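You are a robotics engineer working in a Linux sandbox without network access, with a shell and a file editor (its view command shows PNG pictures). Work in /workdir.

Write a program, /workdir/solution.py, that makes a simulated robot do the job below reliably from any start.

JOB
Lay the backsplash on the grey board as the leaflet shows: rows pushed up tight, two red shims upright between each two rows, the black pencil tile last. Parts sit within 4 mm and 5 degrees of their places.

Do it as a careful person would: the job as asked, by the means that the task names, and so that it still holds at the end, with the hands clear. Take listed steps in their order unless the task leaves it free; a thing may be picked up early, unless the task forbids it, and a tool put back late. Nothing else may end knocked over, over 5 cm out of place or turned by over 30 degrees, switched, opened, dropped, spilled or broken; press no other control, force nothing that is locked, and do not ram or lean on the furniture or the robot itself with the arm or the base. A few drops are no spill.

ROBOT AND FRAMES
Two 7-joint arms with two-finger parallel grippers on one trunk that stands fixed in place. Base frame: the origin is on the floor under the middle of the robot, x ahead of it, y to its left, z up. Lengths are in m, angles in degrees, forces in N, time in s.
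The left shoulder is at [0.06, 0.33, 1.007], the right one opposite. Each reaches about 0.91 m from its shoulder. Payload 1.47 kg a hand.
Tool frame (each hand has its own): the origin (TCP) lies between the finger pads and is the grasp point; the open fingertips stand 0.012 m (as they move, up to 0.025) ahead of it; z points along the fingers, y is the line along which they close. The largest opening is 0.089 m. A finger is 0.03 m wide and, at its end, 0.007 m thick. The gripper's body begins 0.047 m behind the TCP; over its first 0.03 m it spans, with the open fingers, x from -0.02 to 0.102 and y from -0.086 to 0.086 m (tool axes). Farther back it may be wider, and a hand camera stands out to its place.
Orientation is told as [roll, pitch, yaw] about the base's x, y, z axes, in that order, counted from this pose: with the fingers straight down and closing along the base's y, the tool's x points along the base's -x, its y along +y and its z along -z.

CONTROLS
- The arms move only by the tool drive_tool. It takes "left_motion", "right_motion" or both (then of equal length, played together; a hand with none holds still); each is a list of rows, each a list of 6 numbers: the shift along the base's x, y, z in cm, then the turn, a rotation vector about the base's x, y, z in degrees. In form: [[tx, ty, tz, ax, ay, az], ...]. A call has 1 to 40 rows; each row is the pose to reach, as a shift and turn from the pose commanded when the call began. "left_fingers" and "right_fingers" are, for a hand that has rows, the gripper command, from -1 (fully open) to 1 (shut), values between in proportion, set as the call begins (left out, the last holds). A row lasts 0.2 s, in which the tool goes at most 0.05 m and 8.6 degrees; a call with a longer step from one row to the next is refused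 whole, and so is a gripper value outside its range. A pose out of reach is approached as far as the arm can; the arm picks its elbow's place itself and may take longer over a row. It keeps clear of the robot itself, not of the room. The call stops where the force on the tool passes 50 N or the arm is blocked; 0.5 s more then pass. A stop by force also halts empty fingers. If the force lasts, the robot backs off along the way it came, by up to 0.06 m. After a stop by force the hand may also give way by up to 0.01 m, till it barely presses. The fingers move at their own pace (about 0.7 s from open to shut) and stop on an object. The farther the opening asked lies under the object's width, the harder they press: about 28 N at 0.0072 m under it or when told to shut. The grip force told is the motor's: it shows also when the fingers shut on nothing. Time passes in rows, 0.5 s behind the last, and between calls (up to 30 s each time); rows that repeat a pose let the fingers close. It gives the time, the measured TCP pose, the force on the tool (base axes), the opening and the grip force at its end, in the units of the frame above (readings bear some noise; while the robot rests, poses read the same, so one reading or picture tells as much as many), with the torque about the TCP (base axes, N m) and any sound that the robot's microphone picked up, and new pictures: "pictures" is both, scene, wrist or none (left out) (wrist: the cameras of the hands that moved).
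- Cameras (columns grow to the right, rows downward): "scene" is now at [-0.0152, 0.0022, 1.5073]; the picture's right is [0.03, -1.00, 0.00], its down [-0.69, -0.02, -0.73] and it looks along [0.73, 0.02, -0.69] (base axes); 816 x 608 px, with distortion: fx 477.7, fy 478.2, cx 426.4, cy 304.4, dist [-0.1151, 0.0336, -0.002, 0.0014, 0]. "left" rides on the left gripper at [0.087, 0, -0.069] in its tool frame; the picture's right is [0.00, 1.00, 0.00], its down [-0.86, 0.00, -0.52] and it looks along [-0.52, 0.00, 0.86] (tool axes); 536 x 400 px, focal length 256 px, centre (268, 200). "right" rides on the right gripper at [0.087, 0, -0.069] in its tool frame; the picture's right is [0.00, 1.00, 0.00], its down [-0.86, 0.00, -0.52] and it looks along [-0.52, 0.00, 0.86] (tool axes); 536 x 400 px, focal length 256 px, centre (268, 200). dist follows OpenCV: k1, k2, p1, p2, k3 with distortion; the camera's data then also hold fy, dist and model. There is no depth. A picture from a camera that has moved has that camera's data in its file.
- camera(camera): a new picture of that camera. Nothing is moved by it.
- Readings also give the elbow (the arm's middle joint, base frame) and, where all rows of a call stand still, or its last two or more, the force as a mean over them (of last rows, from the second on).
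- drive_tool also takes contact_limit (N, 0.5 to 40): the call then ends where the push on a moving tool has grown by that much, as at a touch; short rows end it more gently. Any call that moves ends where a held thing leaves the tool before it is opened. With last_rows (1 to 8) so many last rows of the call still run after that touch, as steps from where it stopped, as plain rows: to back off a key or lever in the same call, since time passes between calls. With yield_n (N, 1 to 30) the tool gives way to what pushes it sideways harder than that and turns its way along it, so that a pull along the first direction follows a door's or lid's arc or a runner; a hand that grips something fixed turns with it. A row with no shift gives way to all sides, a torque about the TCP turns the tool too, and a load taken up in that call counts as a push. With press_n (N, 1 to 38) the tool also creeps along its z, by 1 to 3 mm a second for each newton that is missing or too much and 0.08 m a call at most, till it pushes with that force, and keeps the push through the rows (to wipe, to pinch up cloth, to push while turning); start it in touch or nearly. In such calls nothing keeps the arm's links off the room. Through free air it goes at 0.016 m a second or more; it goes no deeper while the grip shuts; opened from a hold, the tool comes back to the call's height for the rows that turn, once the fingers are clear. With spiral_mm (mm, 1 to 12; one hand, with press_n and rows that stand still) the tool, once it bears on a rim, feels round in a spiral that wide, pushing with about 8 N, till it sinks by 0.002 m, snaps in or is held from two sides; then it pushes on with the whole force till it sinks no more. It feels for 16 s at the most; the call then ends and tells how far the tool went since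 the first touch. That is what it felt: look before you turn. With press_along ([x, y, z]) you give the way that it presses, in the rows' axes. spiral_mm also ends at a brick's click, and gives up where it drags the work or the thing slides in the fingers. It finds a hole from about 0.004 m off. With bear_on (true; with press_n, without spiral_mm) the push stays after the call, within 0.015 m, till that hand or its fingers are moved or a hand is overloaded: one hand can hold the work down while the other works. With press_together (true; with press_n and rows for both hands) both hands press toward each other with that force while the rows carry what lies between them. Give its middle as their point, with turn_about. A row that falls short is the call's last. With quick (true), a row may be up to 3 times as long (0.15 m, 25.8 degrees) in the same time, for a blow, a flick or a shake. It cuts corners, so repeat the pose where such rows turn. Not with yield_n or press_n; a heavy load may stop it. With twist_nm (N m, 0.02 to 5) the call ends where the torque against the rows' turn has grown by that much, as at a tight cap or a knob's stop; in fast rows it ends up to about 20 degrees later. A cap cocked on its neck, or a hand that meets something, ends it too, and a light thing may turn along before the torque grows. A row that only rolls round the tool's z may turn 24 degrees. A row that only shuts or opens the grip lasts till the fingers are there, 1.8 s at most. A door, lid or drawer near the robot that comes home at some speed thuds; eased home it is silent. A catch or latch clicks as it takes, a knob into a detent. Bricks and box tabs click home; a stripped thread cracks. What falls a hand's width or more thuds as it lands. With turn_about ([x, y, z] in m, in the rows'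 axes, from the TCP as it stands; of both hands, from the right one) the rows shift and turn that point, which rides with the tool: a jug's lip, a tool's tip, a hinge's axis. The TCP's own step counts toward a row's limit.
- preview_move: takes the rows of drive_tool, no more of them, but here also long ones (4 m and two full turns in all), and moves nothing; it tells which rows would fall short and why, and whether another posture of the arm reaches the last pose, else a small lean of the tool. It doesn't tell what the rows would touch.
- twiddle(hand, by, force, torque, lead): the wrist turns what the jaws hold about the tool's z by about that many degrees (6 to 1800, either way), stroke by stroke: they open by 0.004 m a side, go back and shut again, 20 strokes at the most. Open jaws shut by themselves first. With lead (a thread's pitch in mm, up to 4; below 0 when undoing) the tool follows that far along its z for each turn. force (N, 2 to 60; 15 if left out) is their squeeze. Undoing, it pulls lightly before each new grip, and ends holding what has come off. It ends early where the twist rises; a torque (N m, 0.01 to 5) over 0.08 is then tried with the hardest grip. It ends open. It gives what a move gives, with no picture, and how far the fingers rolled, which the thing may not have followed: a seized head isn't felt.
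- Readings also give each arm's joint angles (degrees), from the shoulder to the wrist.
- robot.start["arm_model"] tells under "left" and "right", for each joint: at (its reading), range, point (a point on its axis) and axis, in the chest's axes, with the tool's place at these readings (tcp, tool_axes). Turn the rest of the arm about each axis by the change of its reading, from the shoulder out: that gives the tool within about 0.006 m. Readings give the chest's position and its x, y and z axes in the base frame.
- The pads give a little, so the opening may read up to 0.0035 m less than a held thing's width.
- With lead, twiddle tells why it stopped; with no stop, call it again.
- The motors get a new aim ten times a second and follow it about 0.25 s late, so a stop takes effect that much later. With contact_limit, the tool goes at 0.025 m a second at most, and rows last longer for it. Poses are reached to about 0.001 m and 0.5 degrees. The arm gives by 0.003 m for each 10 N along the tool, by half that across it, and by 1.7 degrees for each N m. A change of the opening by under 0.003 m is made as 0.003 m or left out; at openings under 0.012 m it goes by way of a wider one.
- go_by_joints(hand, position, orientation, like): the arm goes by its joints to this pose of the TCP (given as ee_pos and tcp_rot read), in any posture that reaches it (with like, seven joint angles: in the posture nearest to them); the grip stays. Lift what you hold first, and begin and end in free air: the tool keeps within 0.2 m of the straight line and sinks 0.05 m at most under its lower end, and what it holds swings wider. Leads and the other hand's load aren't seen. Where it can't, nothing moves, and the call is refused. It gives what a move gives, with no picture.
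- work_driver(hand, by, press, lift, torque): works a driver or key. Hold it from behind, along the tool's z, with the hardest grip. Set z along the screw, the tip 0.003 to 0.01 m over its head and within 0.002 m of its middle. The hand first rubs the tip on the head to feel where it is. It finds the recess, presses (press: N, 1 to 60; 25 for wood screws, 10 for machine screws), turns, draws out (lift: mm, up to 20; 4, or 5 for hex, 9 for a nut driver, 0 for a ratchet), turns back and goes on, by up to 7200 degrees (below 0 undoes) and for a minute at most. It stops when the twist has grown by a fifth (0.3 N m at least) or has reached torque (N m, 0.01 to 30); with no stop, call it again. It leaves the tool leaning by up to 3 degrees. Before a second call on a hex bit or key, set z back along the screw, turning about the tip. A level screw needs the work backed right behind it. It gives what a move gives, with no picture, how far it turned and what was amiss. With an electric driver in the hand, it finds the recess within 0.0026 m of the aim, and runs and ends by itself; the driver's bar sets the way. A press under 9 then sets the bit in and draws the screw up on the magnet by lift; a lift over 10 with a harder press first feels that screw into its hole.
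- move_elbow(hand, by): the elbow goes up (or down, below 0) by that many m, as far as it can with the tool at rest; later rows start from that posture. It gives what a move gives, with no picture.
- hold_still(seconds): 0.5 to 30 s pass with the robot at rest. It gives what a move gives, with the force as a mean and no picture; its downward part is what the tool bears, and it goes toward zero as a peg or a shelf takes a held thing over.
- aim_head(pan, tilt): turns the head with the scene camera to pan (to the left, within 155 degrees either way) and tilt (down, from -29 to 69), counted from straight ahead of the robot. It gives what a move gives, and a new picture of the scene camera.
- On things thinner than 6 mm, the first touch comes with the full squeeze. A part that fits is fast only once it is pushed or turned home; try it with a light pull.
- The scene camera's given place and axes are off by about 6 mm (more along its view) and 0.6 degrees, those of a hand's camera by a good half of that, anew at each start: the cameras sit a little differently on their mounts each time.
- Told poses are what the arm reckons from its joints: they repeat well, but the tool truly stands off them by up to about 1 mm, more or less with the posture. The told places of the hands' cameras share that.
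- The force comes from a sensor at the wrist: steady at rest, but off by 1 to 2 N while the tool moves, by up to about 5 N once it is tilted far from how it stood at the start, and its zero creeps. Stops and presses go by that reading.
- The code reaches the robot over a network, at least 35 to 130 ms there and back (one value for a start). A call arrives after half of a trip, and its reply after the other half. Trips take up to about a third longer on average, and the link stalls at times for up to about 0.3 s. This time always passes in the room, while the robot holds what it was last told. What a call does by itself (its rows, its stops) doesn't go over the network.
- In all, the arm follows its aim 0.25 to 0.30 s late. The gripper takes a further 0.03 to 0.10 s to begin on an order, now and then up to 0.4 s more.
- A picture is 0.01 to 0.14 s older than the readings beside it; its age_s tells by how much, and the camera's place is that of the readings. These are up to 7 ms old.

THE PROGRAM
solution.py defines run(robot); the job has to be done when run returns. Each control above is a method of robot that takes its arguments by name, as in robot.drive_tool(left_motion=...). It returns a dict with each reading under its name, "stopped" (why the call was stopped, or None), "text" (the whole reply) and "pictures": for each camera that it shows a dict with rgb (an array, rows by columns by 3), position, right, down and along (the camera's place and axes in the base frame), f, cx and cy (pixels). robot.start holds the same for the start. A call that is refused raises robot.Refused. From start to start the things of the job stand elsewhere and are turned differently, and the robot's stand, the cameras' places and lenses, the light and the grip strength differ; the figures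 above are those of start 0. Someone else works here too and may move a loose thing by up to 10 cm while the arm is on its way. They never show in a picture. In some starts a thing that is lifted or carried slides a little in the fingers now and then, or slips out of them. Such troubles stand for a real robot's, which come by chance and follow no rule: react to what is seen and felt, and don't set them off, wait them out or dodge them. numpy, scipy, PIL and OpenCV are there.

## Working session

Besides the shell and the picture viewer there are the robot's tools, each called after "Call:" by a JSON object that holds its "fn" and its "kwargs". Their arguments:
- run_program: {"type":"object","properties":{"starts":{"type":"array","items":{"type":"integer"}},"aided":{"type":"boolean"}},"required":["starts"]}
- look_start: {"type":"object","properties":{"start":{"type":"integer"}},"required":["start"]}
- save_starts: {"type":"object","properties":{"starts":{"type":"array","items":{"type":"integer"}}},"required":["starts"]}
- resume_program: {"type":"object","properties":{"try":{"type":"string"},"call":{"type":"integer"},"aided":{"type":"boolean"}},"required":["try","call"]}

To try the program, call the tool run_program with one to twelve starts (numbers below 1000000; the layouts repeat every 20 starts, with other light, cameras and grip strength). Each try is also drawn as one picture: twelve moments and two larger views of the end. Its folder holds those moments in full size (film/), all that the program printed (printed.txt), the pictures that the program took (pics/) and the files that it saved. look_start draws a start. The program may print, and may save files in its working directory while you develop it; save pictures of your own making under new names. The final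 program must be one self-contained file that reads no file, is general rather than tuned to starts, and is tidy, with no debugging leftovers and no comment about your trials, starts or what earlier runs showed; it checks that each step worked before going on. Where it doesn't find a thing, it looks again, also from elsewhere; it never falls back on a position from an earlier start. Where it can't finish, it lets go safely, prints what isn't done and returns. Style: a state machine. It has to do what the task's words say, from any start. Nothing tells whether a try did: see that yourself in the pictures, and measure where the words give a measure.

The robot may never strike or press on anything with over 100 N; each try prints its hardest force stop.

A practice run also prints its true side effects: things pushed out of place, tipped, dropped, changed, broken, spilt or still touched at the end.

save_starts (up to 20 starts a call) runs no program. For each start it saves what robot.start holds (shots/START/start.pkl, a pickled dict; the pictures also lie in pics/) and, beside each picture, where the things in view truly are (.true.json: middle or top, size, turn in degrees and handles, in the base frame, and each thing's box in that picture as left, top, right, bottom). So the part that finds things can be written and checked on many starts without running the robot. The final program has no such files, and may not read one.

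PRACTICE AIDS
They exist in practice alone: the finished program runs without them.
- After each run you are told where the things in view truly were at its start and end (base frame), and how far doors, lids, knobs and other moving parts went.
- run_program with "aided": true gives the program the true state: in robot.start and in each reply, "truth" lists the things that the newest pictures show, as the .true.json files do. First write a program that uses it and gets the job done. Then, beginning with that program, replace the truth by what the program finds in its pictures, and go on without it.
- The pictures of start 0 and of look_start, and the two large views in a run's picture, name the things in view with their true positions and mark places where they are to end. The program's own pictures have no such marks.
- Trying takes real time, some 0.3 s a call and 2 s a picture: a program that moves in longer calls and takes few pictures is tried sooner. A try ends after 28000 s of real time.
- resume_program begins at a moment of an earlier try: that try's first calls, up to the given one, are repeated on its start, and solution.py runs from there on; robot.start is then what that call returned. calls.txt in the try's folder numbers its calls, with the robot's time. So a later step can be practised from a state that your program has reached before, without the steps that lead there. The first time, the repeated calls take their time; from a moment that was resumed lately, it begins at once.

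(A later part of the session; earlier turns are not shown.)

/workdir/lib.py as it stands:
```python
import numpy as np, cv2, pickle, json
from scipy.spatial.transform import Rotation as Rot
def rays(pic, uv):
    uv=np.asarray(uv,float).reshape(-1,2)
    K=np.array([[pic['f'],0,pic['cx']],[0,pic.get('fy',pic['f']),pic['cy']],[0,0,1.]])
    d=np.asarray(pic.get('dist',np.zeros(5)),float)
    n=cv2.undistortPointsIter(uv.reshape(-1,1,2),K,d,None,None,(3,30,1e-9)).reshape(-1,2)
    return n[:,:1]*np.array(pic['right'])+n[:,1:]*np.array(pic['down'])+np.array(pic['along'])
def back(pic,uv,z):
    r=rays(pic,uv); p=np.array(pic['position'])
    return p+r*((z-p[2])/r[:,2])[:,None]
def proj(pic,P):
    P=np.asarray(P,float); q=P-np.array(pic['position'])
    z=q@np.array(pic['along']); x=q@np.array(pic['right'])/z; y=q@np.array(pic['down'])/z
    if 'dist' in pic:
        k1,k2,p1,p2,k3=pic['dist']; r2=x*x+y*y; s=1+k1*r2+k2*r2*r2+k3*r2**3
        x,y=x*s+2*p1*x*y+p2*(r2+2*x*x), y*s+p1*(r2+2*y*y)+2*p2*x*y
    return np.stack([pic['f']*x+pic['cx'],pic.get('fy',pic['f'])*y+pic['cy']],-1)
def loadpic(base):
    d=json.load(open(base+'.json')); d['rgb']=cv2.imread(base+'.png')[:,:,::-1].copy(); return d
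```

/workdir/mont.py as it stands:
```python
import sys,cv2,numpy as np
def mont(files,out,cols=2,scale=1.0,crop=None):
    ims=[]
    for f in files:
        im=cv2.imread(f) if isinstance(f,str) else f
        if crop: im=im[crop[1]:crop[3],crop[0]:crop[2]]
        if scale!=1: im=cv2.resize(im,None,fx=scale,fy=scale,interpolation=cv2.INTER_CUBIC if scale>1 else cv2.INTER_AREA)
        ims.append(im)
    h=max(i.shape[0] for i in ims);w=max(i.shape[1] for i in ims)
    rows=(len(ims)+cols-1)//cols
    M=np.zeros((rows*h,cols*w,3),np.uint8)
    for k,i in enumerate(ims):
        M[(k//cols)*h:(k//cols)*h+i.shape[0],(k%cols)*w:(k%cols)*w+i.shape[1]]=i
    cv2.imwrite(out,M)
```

Call:
{"fn": "run_program", "kwargs": {"starts": [2], "aided": true}}

```text
start 2: the program crashed; ended at 13 s after 6 calls; force stops 0; side effects: none; picture: runs/005_start2/film.png
truly, at the start (base frame, m): white tile middle [0.361, 0.232, 0.745], turned 10.0 degrees; green tile middle [0.35, -0.29, 0.745], turned -2.0 degrees; blue half tile middle [0.47, -0.304, 0.745], turned -7.0 degrees; green half tile middle [0.468, 0.391, 0.745], turned -16.0 degrees; white tile middle [0.509, 0.312, 0.745], turned 4.0 degrees; white tile middle [0.349, 0.418, 0.745], turned 14.0 degrees; tile shim middle [0.615, 0.362, 0.764], turned -90.0 degrees; tile shim middle [0.615, -0.218, 0.764], turned -90.0 degrees; blue tile middle [0.514, -0.406, 0.745], turned -14.0 degrees; white tile middle [0.37, 0.313, 0.745], turned -8.0 degrees; green half tile middle [0.55, -0.31, 0.745], turned 12.0 degrees; tile shim middle [0.615, 0.3, 0.764], turned -90.0 degrees; tile shim middle [0.615, -0.28, 0.764], turned -90.0 degrees; white half tile middle [0.555, 0.384, 0.745], turned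 -8.0 degrees; blue tile middle [0.379, -0.408, 0.745], turned -32.0 degrees; white tile middle [0.533, 0.198, 0.745], turned 0.0 degrees
truly, at the end (base frame, m): white tile middle [0.361, 0.232, 0.745], turned 10.0 degrees; green tile middle [0.35, -0.29, 0.745], turned -2.0 degrees; blue half tile middle [0.47, -0.304, 0.745], turned -7.0 degrees; green half tile middle [0.468, 0.391, 0.745], turned -16.0 degrees; white tile middle [0.509, 0.312, 0.745], turned 4.0 degrees; white tile middle [0.349, 0.418, 0.745], turned 14.0 degrees; tile shim middle [0.615, 0.362, 0.764], turned -90.0 degrees; tile shim middle [0.615, -0.218, 0.764], turned -90.0 degrees; blue tile middle [0.514, -0.406, 0.745], turned -14.0 degrees; white tile middle [0.37, 0.313, 0.745], turned -8.0 degrees; green half tile middle [0.55, -0.31, 0.745], turned 12.0 degrees; tile shim middle [0.615, 0.3, 0.764], turned -90.0 degrees; tile shim middle [0.615, -0.28, 0.764], turned -90.0 degrees; white half tile middle [0.555, 0.384, 0.745], turned -8.0 degrees; blue tile middle [0.379, -0.408, 0.745], turned -32.0 degrees; white tile middle [0.533, 0.198, 0.745], turned 0.0 degrees
   3.6 l home [  0.3    0.42   1.02 180.     0.  ] err [-0.7  0.4  0. ] [-0.2 -0.   0. ] F [-0.2  0.3  0.3] w 0.0887 0.2 [-20 -45  -1 145   0  80 -20] 
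   6.8 r home [  0.3   -0.42   1.02 180.     0.  ] err [-0.3  0.2 -0.1] [0.2 0.  0.2] F [ 0.1 -0.3 -0.3] w 0.0887 0.1 [-19 -45  -1 145   0  80 -20] 
   9.9 r go [  0.42  -0.33   0.95 180.    20.  ] err [-0.7  0.2 -0.5] [ 0.1  0.2 -0.2] F [ 0.  -0.2  0.1] w 0.0887 0.1 [-11 -36  11 158  11  38  -8] 
  13.1 r go [  0.42   0.01   0.93 180.    20.  ] err [-0.5  0.   0.6] [ 0.  -0.1  0.2] F [-0.3 -0.1 -0.1] w 0.0887 0.0 [-31  -5  78 130 -15  39  58] 
Traceback (most recent call last):
  File "solution.py", line 46, in run
    h.s=robot.camera(camera=h.side); h.log('cam')
                                     ~~~~~^^^^^^^
  File "solution.py", line 16, in log
    e=(Rot.from_euler('xyz',s.get('tcp_rot'),degrees=True)*rot(s.q).inv()).as_rotvec(degrees=True)
                            ~~~~~^^^^^^^^^^^
  File "solution.py", line 10, in get
    def get(s,k): return np.array(s.s[s.side+'_'+k])
                                  ~~~^^^^^^^^^^^^^^
KeyError: 'right_tcp_rot'
```

```bash
cd /workdir; cat runs/005_start2/printed.txt | sed "s/'size'[^]]*\], //; s/  */ /g"| cut -c1-200
```

```text
 3.6 l home [ 0.3 0.42 1.02 180. 0. ] err [-0.7 0.4 0. ] [-0.2 -0. 0. ] F [-0.2 0.3 0.3] w 0.0887 0.2 [-20 -45 -1 145 0 80 -20] 
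 6.8 r home [ 0.3 -0.42 1.02 180. 0. ] err [-0.3 0.2 -0.1] [0.2 0. 0.2] F [ 0.1 -0.3 -0.3] w 0.0887 0.1 [-19 -45 -1 145 0 80 -20] 
 9.9 r go [ 0.42 -0.33 0.95 180. 20. ] err [-0.7 0.2 -0.5] [ 0.1 0.2 -0.2] F [ 0. -0.2 0.1] w 0.0887 0.1 [-11 -36 11 158 11 38 -8] 
 13.1 r go [ 0.42 0.01 0.93 180. 20. ] err [-0.5 0. 0.6] [ 0. -0.1 0.2] F [-0.3 -0.1 -0.1] w 0.0887 0.0 [-31 -5 78 130 -15 39 58] 
Traceback (most recent call last):
 File "solution.py", line 46, in run
 h.s=robot.camera(camera=h.side); h.log('cam')
 ~~~~~^^^^^^^
 File "solution.py", line 16, in log
 e=(Rot.from_euler('xyz',s.get('tcp_rot'),degrees=True)*rot(s.q).inv()).as_rotvec(degrees=True)
 ~~~~~^^^^^^^^^^^
 File "solution.py", line 10, in get
 def get(s,k): return np.array(s.s[s.side+'_'+k])
 ~~~^^^^^^^^^^^^^^
KeyError: 'right_tcp_rot'
```

```bash
cd /workdir; sed -i "s/h.s=robot.camera(camera=h.side); h.log('cam')/print(robot.camera(camera=h.side).keys())/" solution.py
```

```text
(no output)
```

Call:
{"fn": "run_program", "kwargs": {"starts": [2], "aided": true}}

```text
start 2: the program ran to its end; ended at 138 s after 59 calls; force stops 0; side effects: none; picture: runs/006_start2/film.png
truly, at the start (base frame, m): white tile middle [0.361, 0.232, 0.745], turned 10.0 degrees; green tile middle [0.35, -0.29, 0.745], turned -2.0 degrees; blue half tile middle [0.47, -0.304, 0.745], turned -7.0 degrees; green half tile middle [0.468, 0.391, 0.745], turned -16.0 degrees; white tile middle [0.509, 0.312, 0.745], turned 4.0 degrees; white tile middle [0.349, 0.418, 0.745], turned 14.0 degrees; tile shim middle [0.615, 0.362, 0.764], turned -90.0 degrees; tile shim middle [0.615, -0.218, 0.764], turned -90.0 degrees; blue tile middle [0.514, -0.406, 0.745], turned -14.0 degrees; white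 tile middle [0.37, 0.313, 0.745], turned -8.0 degrees; green half tile middle [0.55, -0.31, 0.745], turned 12.0 degrees; tile shim middle [0.615, 0.3, 0.764], turned -90.0 degrees; tile shim middle [0.615, -0.28, 0.764], turned -90.0 degrees; white half tile middle [0.555, 0.384, 0.745], turned -8.0 degrees; blue tile middle [0.379, -0.408, 0.745], turned -32.0 degrees; white tile middle [0.533, 0.198, 0.745], turned 0.0 degrees
truly, at the end (base frame, m): white tile middle [0.361, 0.232, 0.745], turned 10.0 degrees; green tile middle [0.345, -0.017, 0.756], turned 90.0 degrees; blue half tile middle [0.47, -0.304, 0.745], turned -7.0 degrees; green half tile middle [0.468, 0.391, 0.745], turned -16.0 degrees; white tile middle [0.509, 0.312, 0.745], turned 4.0 degrees; white tile middle [0.349, 0.418, 0.745], turned 14.0 degrees; tile shim middle [0.615, 0.362, 0.764], turned -90.0 degrees; tile shim middle [0.368, -0.018, 0.763], turned -91.0 degrees; blue tile middle [0.514, -0.406, 0.745], turned -14.0 degrees; white tile middle [0.37, 0.313, 0.745], turned -8.0 degrees; green half tile middle [0.55, -0.31, 0.745], turned 12.0 degrees; tile shim middle [0.615, 0.3, 0.764], turned -90.0 degrees; tile shim middle [0.615, -0.28, 0.764], turned -90.0 degrees; white half tile middle [0.555, 0.384, 0.745], turned -8.0 degrees; blue tile middle [0.379, -0.408, 0.745], turned -32.0 degrees; white tile middle [0.533, 0.217, 0.745], turned 3.0 degrees
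 0.05, 0.01], 'yaw': -8.0, 'tilt': 0, 'foot_top_z': [0.74, 0.75]}
     T {'name': 'green half tile', 'centre': [0.55, -0.31, 0.745], 'size': [0.05, 0.05, 0.01], 'yaw': 12.0, 'tilt': 0, 'foot_top_z': [0.74, 0.75]}
     T {'name': 'tile shim', 'centre': [0.615, 0.3, 0.764], 'size': [0.026, 0.004, 0.04], 'yaw': -90.0, 'tilt': 0, 'foot_top_z': [0.744, 0.784]}
     T {'name': 'tile shim', 'centre': [0.615, -0.28, 0.764], 'size': [0.026, 0.004, 0.04], 'yaw': -90.0, 'tilt': 0, 'foot_top_z': [0.744, 0.784]}
     T {'name': 'white half tile', 'centre': [0.555, 0.384, 0.745], 'size': [0.05, 0.05, 0.01], 'yaw': -8.0, 'tilt': 0, 'foot_top_z': [0.74, 0.75]}
     T {'name': 'blue tile', 'centre': [0.379, -0.408, 0.745], 'size': [0.105, 0.05, 0.01], 'yaw': -32.0, 'tilt': 0, 'foot_top_z': [0.74, 0.75]}
     T {'name': 'white tile', 'centre': [0.533, 0.198, 0.745], 'size': [0.105, 0.05, 0.01], 'yaw': 0.0, 'tilt': 0, 'foot_top_z': [0.74, 0.75]}
 124.1 r go [  0.3   -0.42   1.02 180.     0.  ] err [-0.2  0.3  0.1] [-0.2 -0.1 -0. ] F [-0.2  0.   0. ] w 0.0887 0.1 [ 18 -52 -26 144 -21  85   3] 
 127.5 l go [  0.533   0.198   0.82  180.      0.   ] err [-0.4 -0.4 -0.8] [-0.2 -0.1  0.1] F [-0.7 -0.2  0.2] w 0.0 17.6 [ 23  16  -7 123   3  41  13] 
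     T {'name': 'white tile', 'centre': [0.533, 0.198, 0.745], 'size': [0.105, 0.05, 0.01], 'yaw': 0.0, 'tilt': 0, 'foot_top_z': [0.74, 0.75]}
 128.7 l go [  0.533   0.198   0.778 180.      0.   ] err [-0.9  0.  -0.7] [-0.2 -0.1  0.1] F [-0.5 -0.4  0.3] w 0.0 17.0 [ 22  21  -6 124   4  35  12] 
 130.7 l go [  0.533    0.198    0.7747 180.       0.    ] err [0.2 0.1 0. ] [-0.2 -0.1  0.1] F [-0.2 -0.3  0. ] w 0.0 17.1 [ 22  22  -6 124   4  34  12] stopped in row 7 (left hand): the force on the tool changed 
 133.5 l go [  0.533    0.218    0.7747 180.       0.    ] err [ 1.8 -2.3 -0.1] [-0.4 -0.3 -0. ] F [-0.3 -3.5  5.6] w 0.0 15.1 [ 20  21  -7 125   5  34  10] 
     T {'name': 'white tile', 'centre': [0.534, 0.215, 0.745], 'size': [0.105, 0.05, 0.01], 'yaw': 2.0, 'tilt': 0, 'foot_top_z': [0.74, 0.75]}
 134.7 l go [  0.533   0.218   0.82  180.      0.   ] err [ 0.   0.5 -3.6] [-0.2 -0.2  0.1] F [-0.4 -0.3  0.1] w 0.0 17.1 [ 20  16  -7 124   3  40  11] 
     T {'name': 'white tile', 'centre': [0.533, 0.217, 0.745], 'size': [0.105, 0.05, 0.01], 'yaw': 3.0, 'tilt': 0, 'foot_top_z': [0.74, 0.75]}
 138.2 l go [  0.3    0.42   1.02 180.     0.  ] err [-0.3  0.3 -3.7] [-0.2 -0.2  0.1] F [-0.5 -0.3  0.1] w 0.0 17.3 [  4 -48 -18 146 -13  81  -6]
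```

```bash
cd /workdir; cat runs/006_start2/printed.txt | sed "s/'size'[^]]*\], //; s/  */ /g; s/'//g"| cut -c1-180 | head -90
```

```text
 3.6 l home [ 0.3 0.42 1.02 180. 0. ] err [-0.7 0.4 0. ] [-0.2 -0. 0. ] F [-0.2 0.3 0.3] w 0.0887 0.2 [-20 -45 -1 145 0 80 -20] 
 6.8 r home [ 0.3 -0.42 1.02 180. 0. ] err [-0.3 0.2 -0.1] [0.2 0. 0.2] F [ 0.1 -0.3 -0.3] w 0.0887 0.1 [-19 -45 -1 145 0 80 -20] 
 9.9 r go [ 0.42 -0.33 0.95 180. 20. ] err [-0.7 0.2 -0.5] [ 0.1 0.2 -0.2] F [ 0. -0.2 0.1] w 0.0887 0.1 [-11 -36 11 158 11 38 -8] 
 13.2 r go [ 0.42 0.01 0.93 180. 20. ] err [-0.4 0.1 -0.1] [ 0.2 0.2 -0.1] F [-0.2 0. -0.2] w 0.0887 0.1 [-32 -5 79 129 -15 39 58] 
dict_keys([stopped, text, taken, truth, pictures])
 14.8 r still [ 0.42 0.01 0.93 180. 20. ] err [-0.4 -0.2 -0.3] [ 0.2 0.2 -0.1] F [-0.2 -0.2 -0.1] w 0.0887 0.0 [-32 -5 79 129 -15 39 58] 
 19.0 r go [ 0.44 0.01 0.93 270. 15. ] err [ 0.3 -0.5 0.1] [ 0.2 -0.1 0.1] F [-0.1 0. 0. ] w 0.0887 0.0 [-15 6 54 122 10 45 -58] 
 20.7 r go [ 0.45 -0.05 0.84 270. 0. ] err [ 0.3 -0.3 0. ] [0.2 0.1 0.1] F [-0.1 0. 0. ] w 0.0887 0.1 [ -7 17 44 124 -16 45 -43] 
 24.9 r go [ 0.38 -0.09 0.83 180. 0. ] err [0.2 0.1 0.2] [ 0.1 -0.2 0.1] F [-0.1 0. -0.1] w 0.0887 0.2 [ -1 0 38 142 0 38 37] 
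 29.1 r go [ 0.45 0.05 0.88 90. 10. ] err [0.1 0.4 0.3] [-0.1 0.1 -0. ] F [-0.2 -0.1 0. ] w 0.0887 0.1 [ 22 28 30 97 -21 68 150] 
 30.2 r go [ 0.451 0.05 0.88 90. 10. ] err [0. 0.2 0.4] [-0.1 0.1 0.1] F [-0.1 -0.1 -0.1] w 0.0887 0.1 [ 22 28 30 97 -21 68 150] 
 31.2 r go [ 0.4515 0.05 0.88 90. 10. ] err [-0.6 0.2 0.4] [-0.1 0.1 0.1] F [ 0.1 -0.2 -0.2] w 0.0887 0.1 [ 22 28 30 97 -21 68 150] 
 32.3 r go [ 0.452 0.05 0.88 90. 10. ] err [0.3 0.3 0.3] [-0.1 0.1 0.1] F [0. 0. 0.] w 0.0887 0.0 [ 22 28 30 97 -21 68 149] 
 33.3 r go [ 0.451 0.05 0.88 90. 10. ] err [0. 0.2 0.6] [-0.1 0.1 0.1] F [0. 0. 0.] w 0.0887 0.1 [ 22 28 30 97 -21 68 150] 
 34.3 r go [ 0.4505 0.05 0.88 90. 10. ] err [0.5 0.2 0.5] [-0.1 0.1 0.1] F [0. 0.1 0. ] w 0.0887 0.1 [ 22 28 30 97 -21 68 150] 
 35.5 r go [ 0.4525 0.05 0.88 90. 10. ] err [-0.3 0. 0.3] [-0.1 0.1 0.1] F [ 0. -0.1 0. ] w 0.0887 0.0 [ 22 28 30 97 -21 68 149] 
 40.0 r go [ 0.3 -0.42 1.02 180. 0. ] err [-0.2 -0.5 0.2] [-0.1 0.1 -0.1] F [-0.1 0. -0.1] w 0.0887 0.1 [ 6 -48 -19 145 -14 82 -5] 
 42.0 l go [ 0.42 0.33 0.95 180. 20. ] err [-0.1 -0.5 -0.1] [ 0.1 -0.1 0. ] F [-0.4 -0.3 0.1] w 0.0887 0.1 [-11 -36 12 158 11 38 -8] 
 45.0 l go [ 0.42 0.01 0.93 180. 20. ] err [0. 0. 0.4] [ 0.1 -0.1 0. ] F [-0.3 0.3 0. ] w 0.0887 0.0 [-24 -11 69 133 -7 37 51] 
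dict_keys([stopped, text, taken, truth, pictures])
 46.6 l still [ 0.42 0.01 0.93 180. 20. ] err [ 0. -0.2 0.5] [ 0.1 -0.1 0. ] F [-0.4 0.2 0.1] w 0.0887 0.0 [-24 -11 69 133 -7 37 51] 
 50.9 l go [ 0.44 0.01 0.93 90. 15. ] err [ 0.3 0. -0.3] [-0.2 -0.1 -0.2] F [-0.1 -0.1 0.3] w 0.0887 0.0 [ -6 2 42 124 15 46 -64] 
 52.5 l go [ 0.45 0.07 0.84 90. 0. ] err [-0.2 -0.1 0. ] [-0.2 -0.2 -0.1] F [-0.3 0.1 0.1] w 0.0887 0.1 [ -2 12 36 127 -11 43 -49] 
 56.8 l go [ 0.38 0.11 0.83 180. 0. ] err [ 0. 0. -0.4] [-0.2 -0.2 -0. ] F [-0.2 -0.2 0.2] w 0.0887 0.1 [ 3 -2 32 145 2 37 33] 
 61.0 l go [ 0.45 -0.03 0.88 270. 10. ] err [ 0.1 0.2 -0.3] [-0.3 0.1 0. ] F [-0.5 0. 0.1] w 0.0887 0.1 [ 20 24 29 102 -20 66 148] 
 65.2 l go [ 0.3 0.42 1.02 180. 0. ] err [-0.3 0.5 -0.4] [-0.1 -0.2 0.1] F [-0.4 0. 0.1] w 0.0887 0.1 [ 7 -49 -19 145 -14 82 -4] 
 67.9 r go [ 0.35 -0.29 0.82 178. 0. ] err [0.2 0.7 0.1] [-0.1 0.1 -0.1] F [-0.3 -0.1 0.1] w 0.07 0.1 [ 16 -19 -9 163 -5 36 14] 
 T {name: green tile, centre: [0.35, -0.29, 0.745], yaw: -2.0, tilt: 0, foot_top_z: [0.74, 0.75]}
 T {name: blue half tile, centre: [0.47, -0.304, 0.745], yaw: -7.0, tilt: 0, foot_top_z: [0.74, 0.75]}
 T {name: blue tile, centre: [0.379, -0.408, 0.745], yaw: -32.0, tilt: 0, foot_top_z: [0.74, 0.75]}
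 69.1 r go [ 0.35 -0.29 0.7639 178. 0. ] err [-0.4 0.3 -0.1] [-0.1 0.1 -0.1] F [-0.3 0.1 -0.1] w 0.07 0.0 [ 17 -6 -10 165 -3 21 12] 
 71.0 r go [ 0.35 -0.29 0.7639 178. 0. ] err [-0.6 0.2 -0.1] [-0.1 0.1 -0.1] F [-0.1 -0.1 0.1] w 0.05 21.4 [ 17 -6 -10 165 -3 21 12] 
 72.2 r go [ 0.35 -0.29 0.82 178. 0. ] err [0.2 0.3 0.5] [-0.1 0.1 -0.1] F [-0.3 0. -1. ] w 0.05 20.4 [ 16 -19 -9 163 -5 36 14] 
 T {name: green tile, centre: [0.351, -0.29, 0.802], yaw: -2.0, tilt: 0, foot_top_z: [0.797, 0.807]}
 76.6 r go [ 0.361 -0.0175 0.82 270. 0. ] err [-0.2 0.1 0.3] [ 0. -0.1 0.1] F [-0.5 -0.2 -1. ] w 0.05 20.0 [ 41 7 5 136 -1 37 -43] 
 77.9 r go [ 0.361 -0.0175 0.78 270. 0. ] err [-0.4 -0.2 -0.3] [ 0. -0.1 0.1] F [-0.1 0.1 -1. ] w 0.05 21.2 [ 41 13 5 137 -2 31 -42] 
 80.4 r go [ 0.361 -0.0175 0.7749 270. 0. ] err [ 0.2 -0.1 0. ] [-0. -0.1 0. ] F [ 0. -0.1 -0.1] w 0.05 20.9 [ 44 14 2 136 -1 30 -43] stopped in row 10 (right hand): the force on t
 82.0 r go [ 0.361 -0.0175 0.7749 270. 0. ] err [ 0.2 -0.1 0. ] [ 0. -0.1 0.1] F [-0.2 0. 0. ] w 0.0564 0.0 [ 44 14 2 136 -1 30 -43] 
 T {name: green tile, centre: [0.361, -0.017, 0.756], yaw: 90.0, tilt: 0, foot_top_z: [0.751, 0.761]}
 83.2 r go [ 0.361 -0.0175 0.82 270. 0. ] err [ 0.6 -0.1 0.8] [ 0. -0.2 0.1] F [-0.1 0. -0.3] w 0.0564 0.1 [ 44 7 2 136 -1 37 -44] 
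 T {name: green tile, centre: [0.361, -0.017, 0.756], yaw: 90.0, tilt: 0, foot_top_z: [0.751, 0.761]}
 87.5 r go [ 0.408 -0.0175 0.82 180. 0. ] err [ 0.1 -0.2 0. ] [-0.3 -0.1 -0.1] F [-0.3 0. -0.2] w 0.0704 0.1 [ 48 13 -6 128 2 40 41] 
 88.8 r go [ 0.408 -0.0175 0.7731 180. 0. ] err [-0.4 -0.1 -0.8] [-0.3 0. -0.1] F [-0.1 0. -0.3] w 0.0704 0.0 [ 48 19 -6 129 3 32 40] 
 94.2 r go [ 0.386 -0.0175 0.7731 180. 0. ] err [-0.1 0.2 -0.5] [-0.3 0. 0. ] F [-0.1 0. -0.3] w 0.0704 0.1 [ 49 16 -5 132 2 31 42] 
 T {name: green tile, centre: [0.345, -0.017, 0.756], yaw: 90.0, tilt: 0, foot_top_z: [0.751, 0.761]}
 95.2 r go [ 0.391 -0.0175 0.7731 180. 0. ] err [ 0.3 0.4 -0.5] [-0.3 -0.1 -0.1] F [-0.3 0.1 -0.1] w 0.0704 0.1 [ 49 17 -5 132 2 32 42] 
 96.5 r go [ 0.391 -0.0175 0.83 180. 0. ] err [0.3 0. 0. ] [-0.3 -0.1 -0. ] F [-0.2 0.1 -0.4] w 0.0704 0.1 [ 49 9 -5 130 1 40 43] 
 T {name: green tile, centre: [0.345, -0.017, 0.756], yaw: 90.0, tilt: 0, foot_top_z: [0.751, 0.761]}
 100.7 r go [ 0.615 -0.218 0.84 270. 0. ] err [ 0.9 0. -0.5] [-0.1 -0.3 -0.1] F [-0.3 0.1 -0.1] w 0.0196 0.1 [ 16 26 -5 104 3 50 -80] 
 T {name: tile shim, centre: [0.615, -0.218, 0.764], yaw: -90.0, tilt: 0, foot_top_z: [0.744, 0.784]}
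 T {name: tile shim, centre: [0.615, -0.28, 0.764], yaw: -90.0, tilt: 0, foot_top_z: [0.744, 0.784]}
 101.9 r go [ 0.615 -0.218 0.7904 270. 0. ] err [-0.2 -0.3 -0.2] [-0.1 -0.3 -0.1] F [-0.3 0. -0.2] w 0.0196 0.1 [ 16 31 -5 105 3 44 -81] 
 103.6 r go [ 0.615 -0.218 0.7904 270. 0. ] err [-0.2 -0.2 -0.2] [-0.1 -0.3 -0.1] F [-0.4 -0.1 -0.1] w 0.0044 19.2 [ 16 31 -5 105 3 44 -81] 
 104.8 r go [ 0.615 -0.218 0.84 270. 0. ] err [0.2 0.2 0.1] [-0.1 -0.3 -0.1] F [-0.2 0. -0.1] w 0.0044 19.5 [ 16 26 -5 104 2 50 -80] 
 T {name: tile shim, centre: [0.615, -0.218, 0.814], yaw: -90.0, tilt: 1, foot_top_z: [0.794, 0.834]}
 107.8 r go [ 0.378 -0.0175 0.84 270. 0. ] err [ 0.1 -0.5 0.1] [-0. -0.3 -0.1] F [-0.4 -0.2 -0.2] w 0.0044 19.2 [ 37 6 8 132 -2 41 -44] 
 109.1 r go [ 0.378 -0.0175 0.804 270. 0. ] err [ 0.1 0. -0.2] [-0. -0.3 -0.1] F [-0.4 0. 0.1] w 0.0044 19.6 [ 37 11 8 134 -3 35 -43] 
 111.9 r go [ 0.378 -0.0175 0.7971 270. 0. ] err [ 0.9 -0.2 0. ] [-0. -0.3 -0.1] F [-0.1 0.1 0.3] w 0.0044 19.0 [ 37 12 8 134 -3 34 -43] stopped in row 10 (right hand): the force o
 T {name: tile shim, centre: [0.378, -0.018, 0.771], yaw: -90.0, tilt: 1, foot_top_z: [0.751, 0.791]}
 113.5 r go [ 0.378 -0.0175 0.7971 270. 0. ] err [ 1. -0.2 0. ] [-0. -0.3 -0.1] F [-0.1 0. 0. ] w 0.016 0.1 [ 37 12 8 134 -3 34 -43] 
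 T {name: tile shim, centre: [0.375, -0.018, 0.771], yaw: -90.0, tilt: 9, foot_top_z: [0.751, 0.791]}
 114.8 r go [ 0.378 -0.0175 0.84 270. 0. ] err [0.4 0.4 0.3] [-0. -0.3 -0.1] F [-0.4 0. 0. ] w 0.016 0.1 [ 36 6 8 132 -2 41 -44] 
 T {name: tile shim, centre: [0.368, -0.018, 0.763], yaw: -91.0, tilt: 90, foot_top_z: [0.761, 0.765]}
 119.0 r go [ 0.378 -0.0175 0.83 180. 0. ] err [0.1 0.3 0.2] [-0.1 0.1 -0.1] F [-0.4 -0.1 -0.1] w 0.0887 0.0 [ 41 8 3 132 -1 40 45] 
 T {name: tile shim, centre: [0.368, -0.018, 0.763], yaw: -91.0, tilt: 90, foot_top_z: [0.761, 0.765]}
 121.2 r go [ 0.43 -0.2 0.9 180. 20. ] err [ 0. -0.6 -0.2] [-0. 0.2 0.1] F [-0.4 0. 0. ] w 0.0887 0.1 [ 27 -20 -7 156 -20 28 37] 
 T {name: white tile, centre: [0.361, 0.232, 0.745], yaw: 10.0, tilt: 0, foot_top_z: [0.74, 0.75]}
 T {name: green tile, centre: [0.345, -0.017, 0.756], yaw: 90.0, tilt: 0, foot_top_z: [0.751, 0.761]}
 T {name: blue half tile, centre: [0.47, -0.304, 0.745], yaw: -7.0, tilt: 0, foot_top_z: [0.74, 0.75]}
 T {name: green half tile, centre: [0.468, 0.391, 0.745], yaw: -16.0, tilt: 0, foot_top_z: [0.74, 0.75]}
 T {name: white tile, centre: [0.509, 0.312, 0.745], yaw: 4.0, tilt: 0, foot_top_z: [0.74, 0.75]}
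 T {name: white tile, centre: [0.349, 0.418, 0.745], yaw: 14.0, tilt: 0, foot_top_z: [0.74, 0.75]}
 T {name: tile shim, centre: [0.615, 0.362, 0.764], yaw: -90.0, tilt: 0, foot_top_z: [0.744, 0.784]}
 T {name: tile shim, centre: [0.368, -0.018, 0.763], yaw: -91.0, tilt: 90, foot_top_z: [0.761, 0.765]}
 T {name: blue tile, centre: [0.514, -0.406, 0.745], yaw: -14.0, tilt: 0, foot_top_z: [0.74, 0.75]}
 T {name: white tile, centre: [0.37, 0.313, 0.745], yaw: -8.0, tilt: 0, foot_top_z: [0.74, 0.75]}
 T {name: green half tile, centre: [0.55, -0.31, 0.745], yaw: 12.0, tilt: 0, foot_top_z: [0.74, 0.75]}
 T {name: tile shim, centre: [0.615, 0.3, 0.764], yaw: -90.0, tilt: 0, foot_top_z: [0.744, 0.784]}
 T {name: tile shim, centre: [0.615, -0.28, 0.764], yaw: -90.0, tilt: 0, foot_top_z: [0.744, 0.784]}
 T {name: white half tile, centre: [0.555, 0.384, 0.745], yaw: -8.0, tilt: 0, foot_top_z: [0.74, 0.75]}
 T {name: blue tile, centre: [0.379, -0.408, 0.745], yaw: -32.0, tilt: 0, foot_top_z: [0.74, 0.75]}
 T {name: white tile, centre: [0.533, 0.198, 0.745], yaw: 0.0, tilt: 0, foot_top_z: [0.74, 0.75]}
 124.1 r go [ 0.3 -0.42 1.02 180. 0. ] err [-0.2 0.3 0.1] [-0.2 -0.1 -0. ] F [-0.2 0. 0. ] w 0.0887 0.1 [ 18 -52 -26 144 -21 85 3] 
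 127.5 l go [ 0.533 0.198 0.82 180. 0. ] err [-0.4 -0.4 -0.8] [-0.2 -0.1 0.1] F [-0.7 -0.2 0.2] w 0.0 17.6 [ 23 16 -7 123 3 41 13] 
 T {name: white tile, centre: [0.533, 0.198, 0.745], yaw: 0.0, tilt: 0, foot_top_z: [0.74, 0.75]}
 128.7 l go [ 0.533 0.198 0.778 180. 0. ] err [-0.9 0. -0.7] [-0.2 -0.1 0.1] F [-0.5 -0.4 0.3] w 0.0 17.0 [ 22 21 -6 124 4 35 12] 
 130.7 l go [ 0.533 0.198 0.7747 180. 0. ] err [0.2 0.1 0. ] [-0.2 -0.1 0.1] F [-0.2 -0.3 0. ] w 0.0 17.1 [ 22 22 -6 124 4 34 12] stopped in row 7 (left hand): the force on the too
 133.5 l go [ 0.533 0.218 0.7747 180. 0. ] err [ 1.8 -2.3 -0.1] [-0.4 -0.3 -0. ] F [-0.3 -3.5 5.6] w 0.0 15.1 [ 20 21 -7 125 5 34 10] 
 T {name: white tile, centre: [0.534, 0.215, 0.745], yaw: 2.0, tilt: 0, foot_top_z: [0.74, 0.75]}
 134.7 l go [ 0.533 0.218 0.82 180. 0. ] err [ 0. 0.5 -3.6] [-0.2 -0.2 0.1] F [-0.4 -0.3 0.1] w 0.0 17.1 [ 20 16 -7 124 3 40 11] 
```

```bash
cd /workdir; python3 -c "
from mont import *
import glob
f=sorted(glob.glob('runs/006_start2/pics/*right.png'))[1:]
print([x[-13:-10] for x in f])
mont(f[7:19],'v/a.png',4,0.75)
mont(f[19:],'v/b.png',4,0.75)
"
```

```text
['005', '006', '008', '010', '012', '013', '015', '038', '039', '040', '042', '043', '045', '047', '049', '050', '052', '053', '056', '057', '059', '060', '061', '062', '064', '065', '066', '068', '069', '070']
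```

View /workdir/v/a.png

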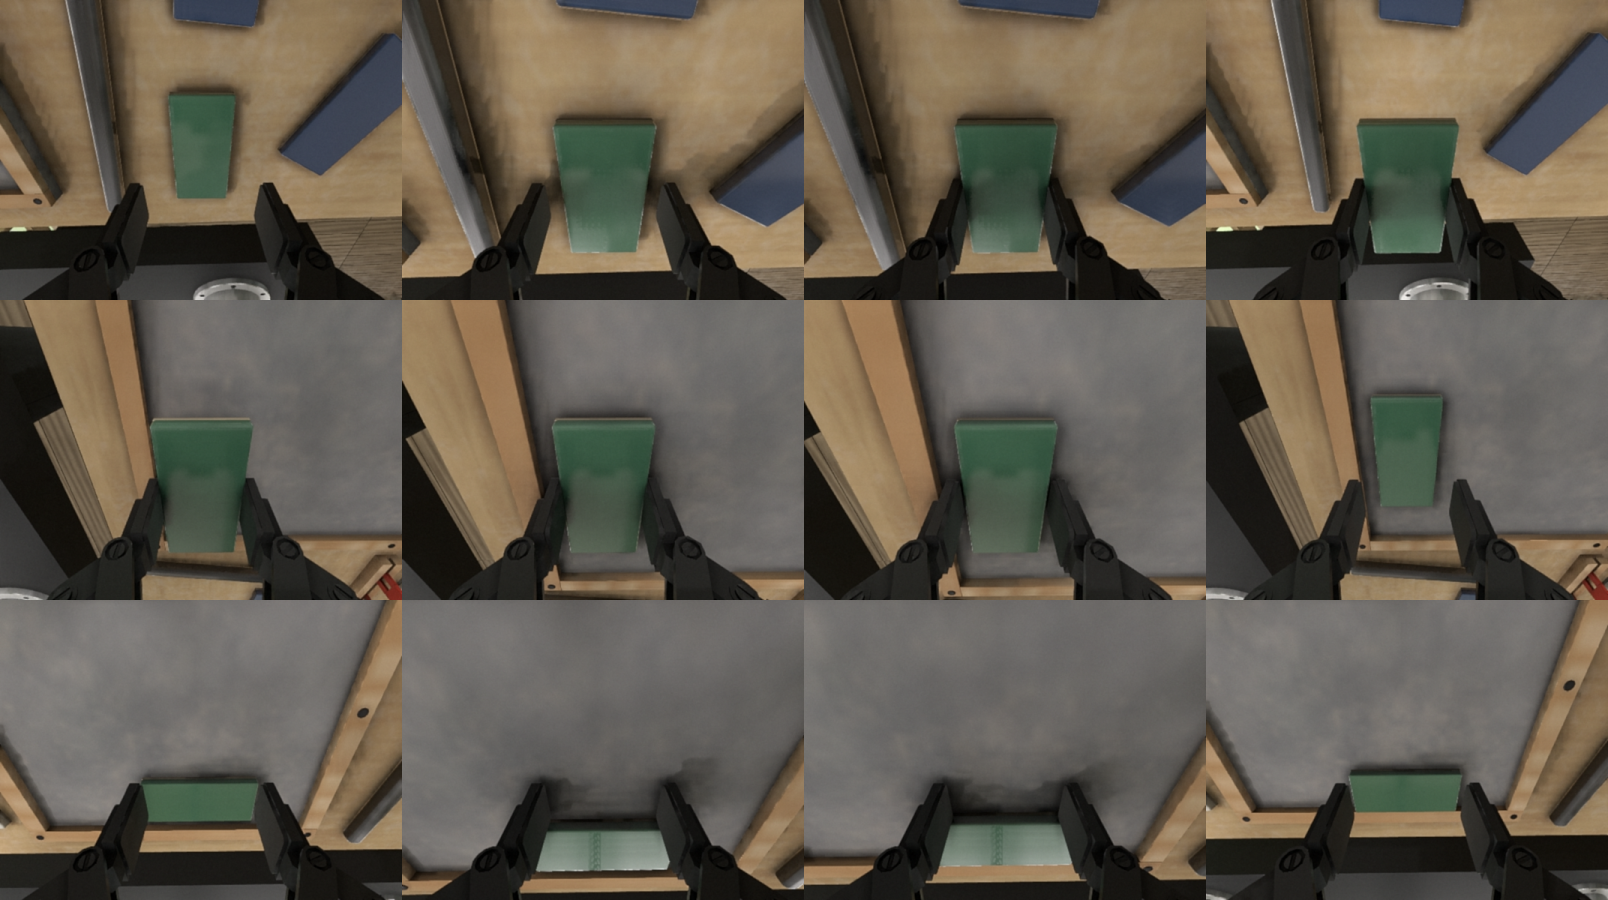

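View /workdir/v/b.png

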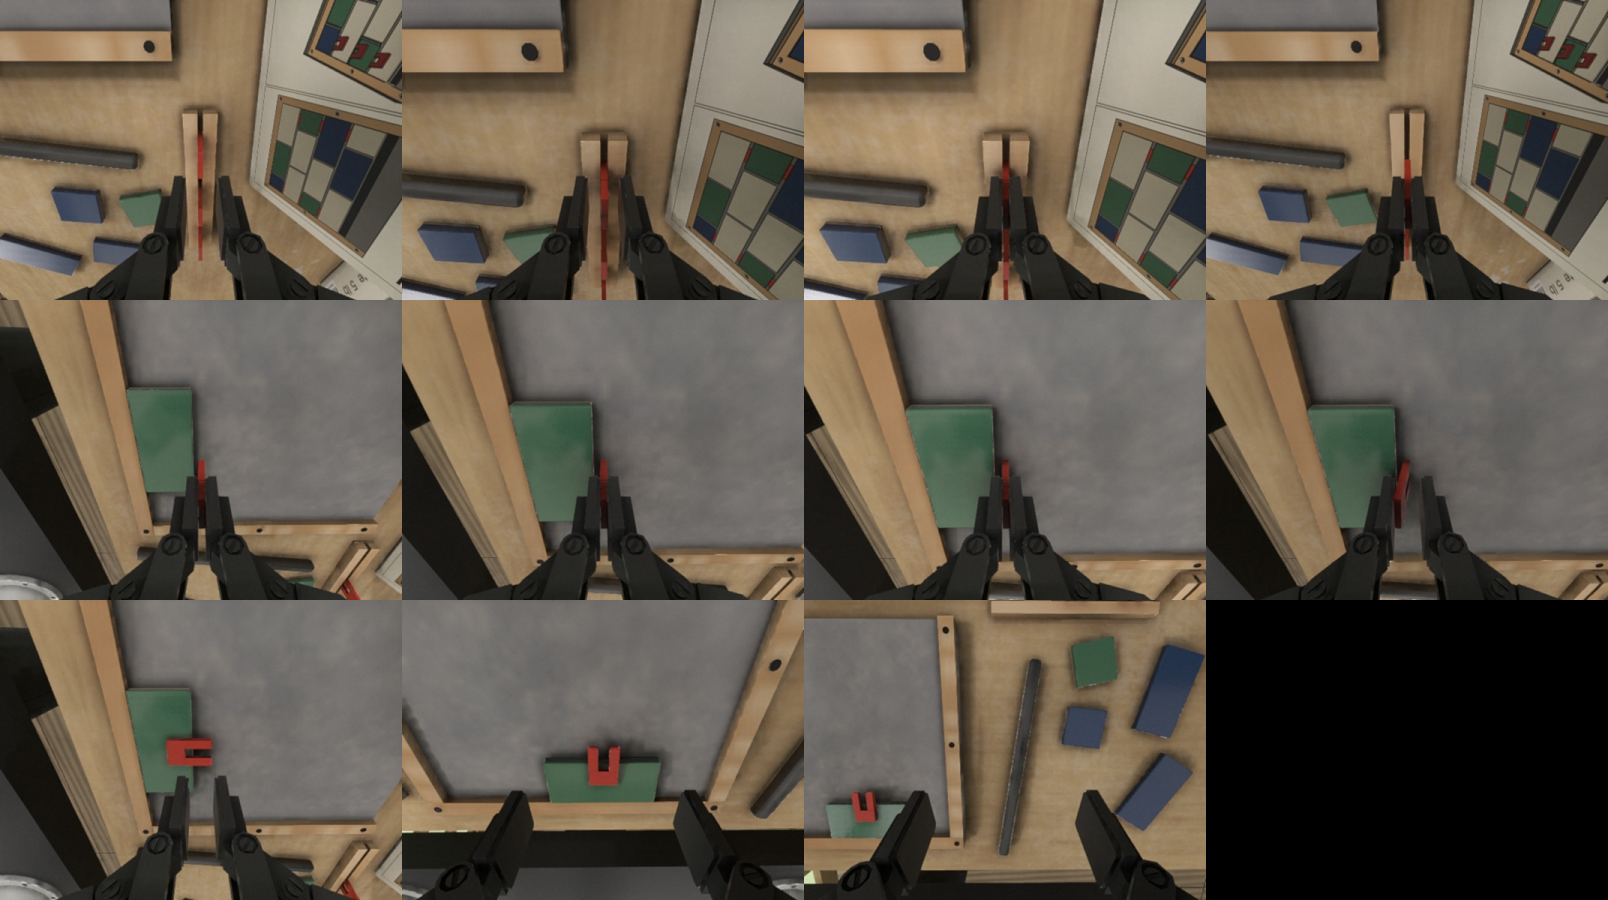

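```bash
cd /workdir; cat > ba.py <<'E'
from lib import *
import glob
from scipy.optimize import least_squares
from scipy import ndimage as ndi
np.set_printoptions(precision=4,suppress=True,linewidth=170)
G=np.array([(0.311,-0.133,.759),(0.311,0.153,.759),(0.451,-0.133,.759),(0.451,0.153,.759),(0.582,-0.133,.759),(0.582,0.153,.759)])
def screw(p,g):
    res=0.0004; a=np.arange(-40,41)*res
    P=g+np.stack([*np.meshgrid(a,a,indexing='ij'),np.zeros((81,81))],-1)
    if ((P-p['position'])@p['along']).min()<0.02: return None
    uv=proj(p,P).astype(np.float32)
    I=cv2.remap(p['rgb'][...,0].astype(np.float32),uv[...,0],uv[...,1],cv2.INTER_LINEAR,borderValue=np.nan)
    yy,xx=np.mgrid[-18:19,-18:19]*res; r=np.hypot(xx,yy)
    ring=((r>0.005)&(r<0.007)).astype(np.uint8); disc=(r<0.002).astype(np.uint8)
    I=np.nan_to_num(I)
    sc=(cv2.erode(I,ring)-cv2.dilate(I,disc))/(cv2.erode(I,ring)+10)
    sc[:18]=sc[-18:]=0; sc[:,:18]=sc[:,-18:]=0
    i,j=np.unravel_index(sc.argmax(),sc.shape)
    if sc[i,j]<0.3: return None
    w=I[i-18:i+19,j-18:j+19]; hi=np.median(w[ring>0]); lo=w[disc>0].mean()
    m=np.clip((hi-w)/(hi-lo)*2-0.5,0,1)*(r<0.0062)
    c=P[i,j]+[(m*yy).sum()/m.sum(),(m*xx).sum()/m.sum(),0]
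    return proj(p,c), np.sqrt(m.sum()/np.pi)*res
def corr(p,d):
    R=np.stack([p['right'],p['down'],p['along']],1); R2=R@Rot.from_rotvec(d[3:]).as_matrix()
    return dict(p,position=np.array(p['position'])+R@d[:3],right=R2[:,0],down=R2[:,1],along=R2[:,2])
if __name__=='__main__':
  for side in ('right','left'):
    pics=[loadpic(f[:-4]) for f in sorted(glob.glob(f'runs/006_start2/pics/*{side}.png'))]
    obs=[(i,k,s[0],s[1]) for i,p in enumerate(pics) for k,g in enumerate(G) if (s:=screw(p,g)) is not None]
    def f(x):
        ps=[corr(p,x[:6]) for p in pics]
        return np.concatenate([proj(ps[i],np.r_[x[6+2*k:8+2*k],0.7595])-uv for i,k,uv,_ in obs])
    r=least_squares(f,np.r_[np.zeros(6),G[:,:2].ravel()],loss='soft_l1',f_scale=0.5,x_scale=1e-3)
    print(side,len(obs),'radius',np.median([o[3] for o in obs]),r.x[:3]*1000,np.degrees(r.x[3:6]),'\n',r.x[6:].reshape(-1,2).T,'\n',np.percentile(np.abs(r.fun),[50,80,95,100]))
    np.save(f'mount_{side}.npy',r.x[:6])
E
python3 ba.py; cat runs/006_start2/pics/005_right.json
```

```text
right 55 radius 0.0035680542 [-0.907  -2.2625 -3.1185] [0.1391 0.4158 0.1513] 
 [[ 0.3113  0.3117  0.4504  0.4507  0.5807  0.5809]
 [-0.1353  0.1541 -0.1356  0.1538 -0.1359  0.1536]] 
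 [0.126  0.2638 0.477  0.7125]
left 29 radius 0.0036436832 [ 1.9781  1.3897 -0.5342] [-0.3576  0.3398  0.0408] 
 [[ 0.3122  0.3123  0.4511  0.4512  0.5809  0.5812]
 [-0.134   0.1552 -0.1338  0.1549 -0.1336  0.1548]] 
 [0.1783 0.3551 0.5786 0.7692]
{"position": [0.4775, -0.3314, 1.0439], "right": [-0.0036, -1.0, -0.002], "down": [-0.9803, 0.0031, 0.1977], "along": [-0.1977, 0.0028, -0.9803], "f": 256.1, "cx": 268.0, "cy": 200.0, "age_s": 0.042}
```

```bash
cd /workdir; cat > m2.py <<'E'
from ba import *
from mont import mont
d=np.load('mount_right.npy')
def ortho(p,x0,x1,y0,y1,z,res):
    xs=np.arange(x1,x0,-res);ys=np.arange(y1,y0,-res)
    P=np.stack([*np.meshgrid(xs,ys,indexing='ij'),np.full((len(xs),len(ys)),z)],-1)
    uv=proj(p,P).astype(np.float32)
    o=cv2.remap(p['rgb'],uv[...,0],uv[...,1],cv2.INTER_CUBIC)[:,:,::-1].copy()
    for x in np.arange(np.ceil(x0*200)/200,x1,0.005):
        i=int(round((x1-x)/res)); cv2.line(o,(0,i),(8,i),(0,255,255),1)
        if round(x*1000)%10==0: cv2.putText(o,'%.0f'%(x*1000),(10,i+4),0,0.35,(0,255,255))
    for y in np.arange(np.ceil(y0*200)/200,y1,0.005):
        j=int(round((y1-y)/res)); cv2.line(o,(j,0),(j,8),(0,255,255),1)
        if round(y*1000)%10==0: cv2.putText(o,'%.0f'%(y*1000),(j-12,20),0,0.35,(0,255,255))
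    return o
L=lambda r,n:corr(loadpic(f'runs/{r}_start2/pics/{n:03d}_right'),d)
ims=[ortho(L('006',69),0.55,0.60,-0.24,-0.19,0.756,0.000125),ortho(L('006',69),0.29,0.34,-0.22,-0.17,0.756,0.000125),
 ortho(L('004',83),0.30,0.35,-0.15,-0.10,0.759,0.000125),ortho(L('004',85),0.55,0.60,0.12,0.17,0.759,0.000125),
 ortho(L('006',57),0.55,0.60,-0.15,-0.10,0.759,0.000125),ortho(L('006',66),0.34,0.39,-0.042,0.008,0.765,0.000125),
 ortho(L('003',14),0.55,0.60,-0.24,-0.19,0.756,0.000125),ortho(L('004',83),0.29,0.34,-0.22,-0.17,0.756,0.000125)]
mont(ims,'v/a.png',4)
E
python3 m2.py
```

```text
(no output)
```

View /workdir/v/a.png

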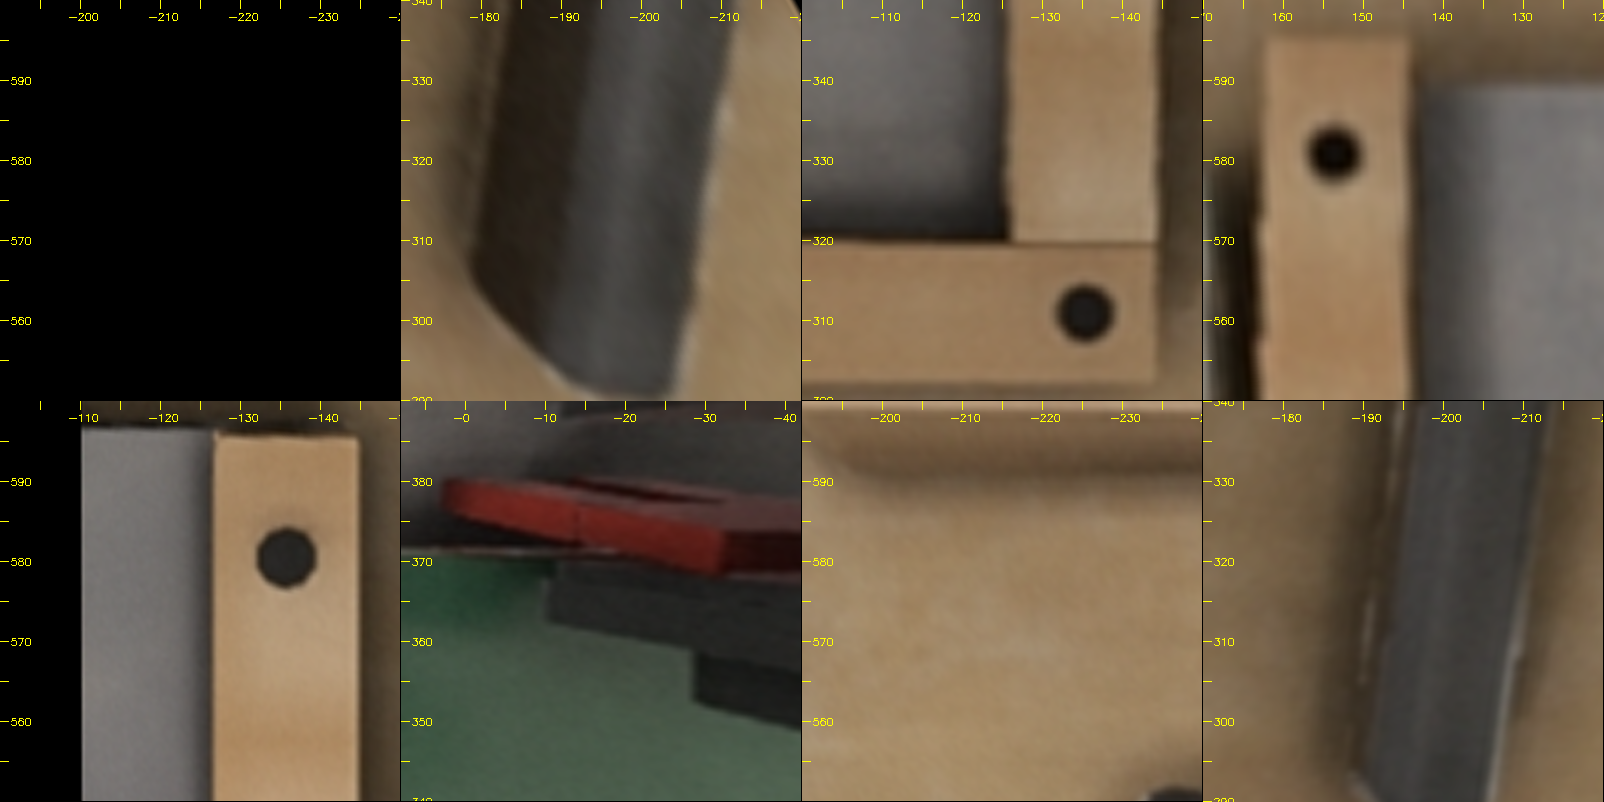

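```bash
cd /workdir; python3 - <<'E'
s=open('m2.py').read()
s=s[:s.index('ims=')]+'''
ims=[ortho(L('006',70),0.525,0.575,-0.255,-0.205,0.756,0.000125),ortho(L('003',14),0.525,0.575,-0.255,-0.205,0.756,0.000125),ortho(L('006',57),0.525,0.575,-0.255,-0.205,0.756,0.000125),ortho(L('006',59),0.525,0.575,-0.255,-0.205,0.756,0.000125),
 ortho(L('006',70),0.265,0.315,-0.22,-0.17,0.756,0.000125),ortho(L('004',83),0.265,0.315,-0.22,-0.17,0.756,0.000125),ortho(L('006',38),0.265,0.315,-0.22,-0.17,0.756,0.000125),ortho(L('003',18),0.265,0.315,-0.22,-0.17,0.756,0.000125)]
mont(ims,'v/a.png',4)
for r,n in (('006',70),('003',14),('006',57),('006',59),('004',83),('006',38),('003',18)): print(L(r,n)['position'])
'''
open('m3.py','w').write(s)
E
python3 m3.py
```

```text
[ 0.4907 -0.2006  0.9969]
[ 0.5106 -0.2821  0.8905]
[ 0.6146 -0.1286  0.9099]
[ 0.6138 -0.1289  0.8607]
[ 0.3509 -0.1024  0.9913]
[ 0.4406 -0.2929  0.8906]
[ 0.3749 -0.0837  0.8903]
```

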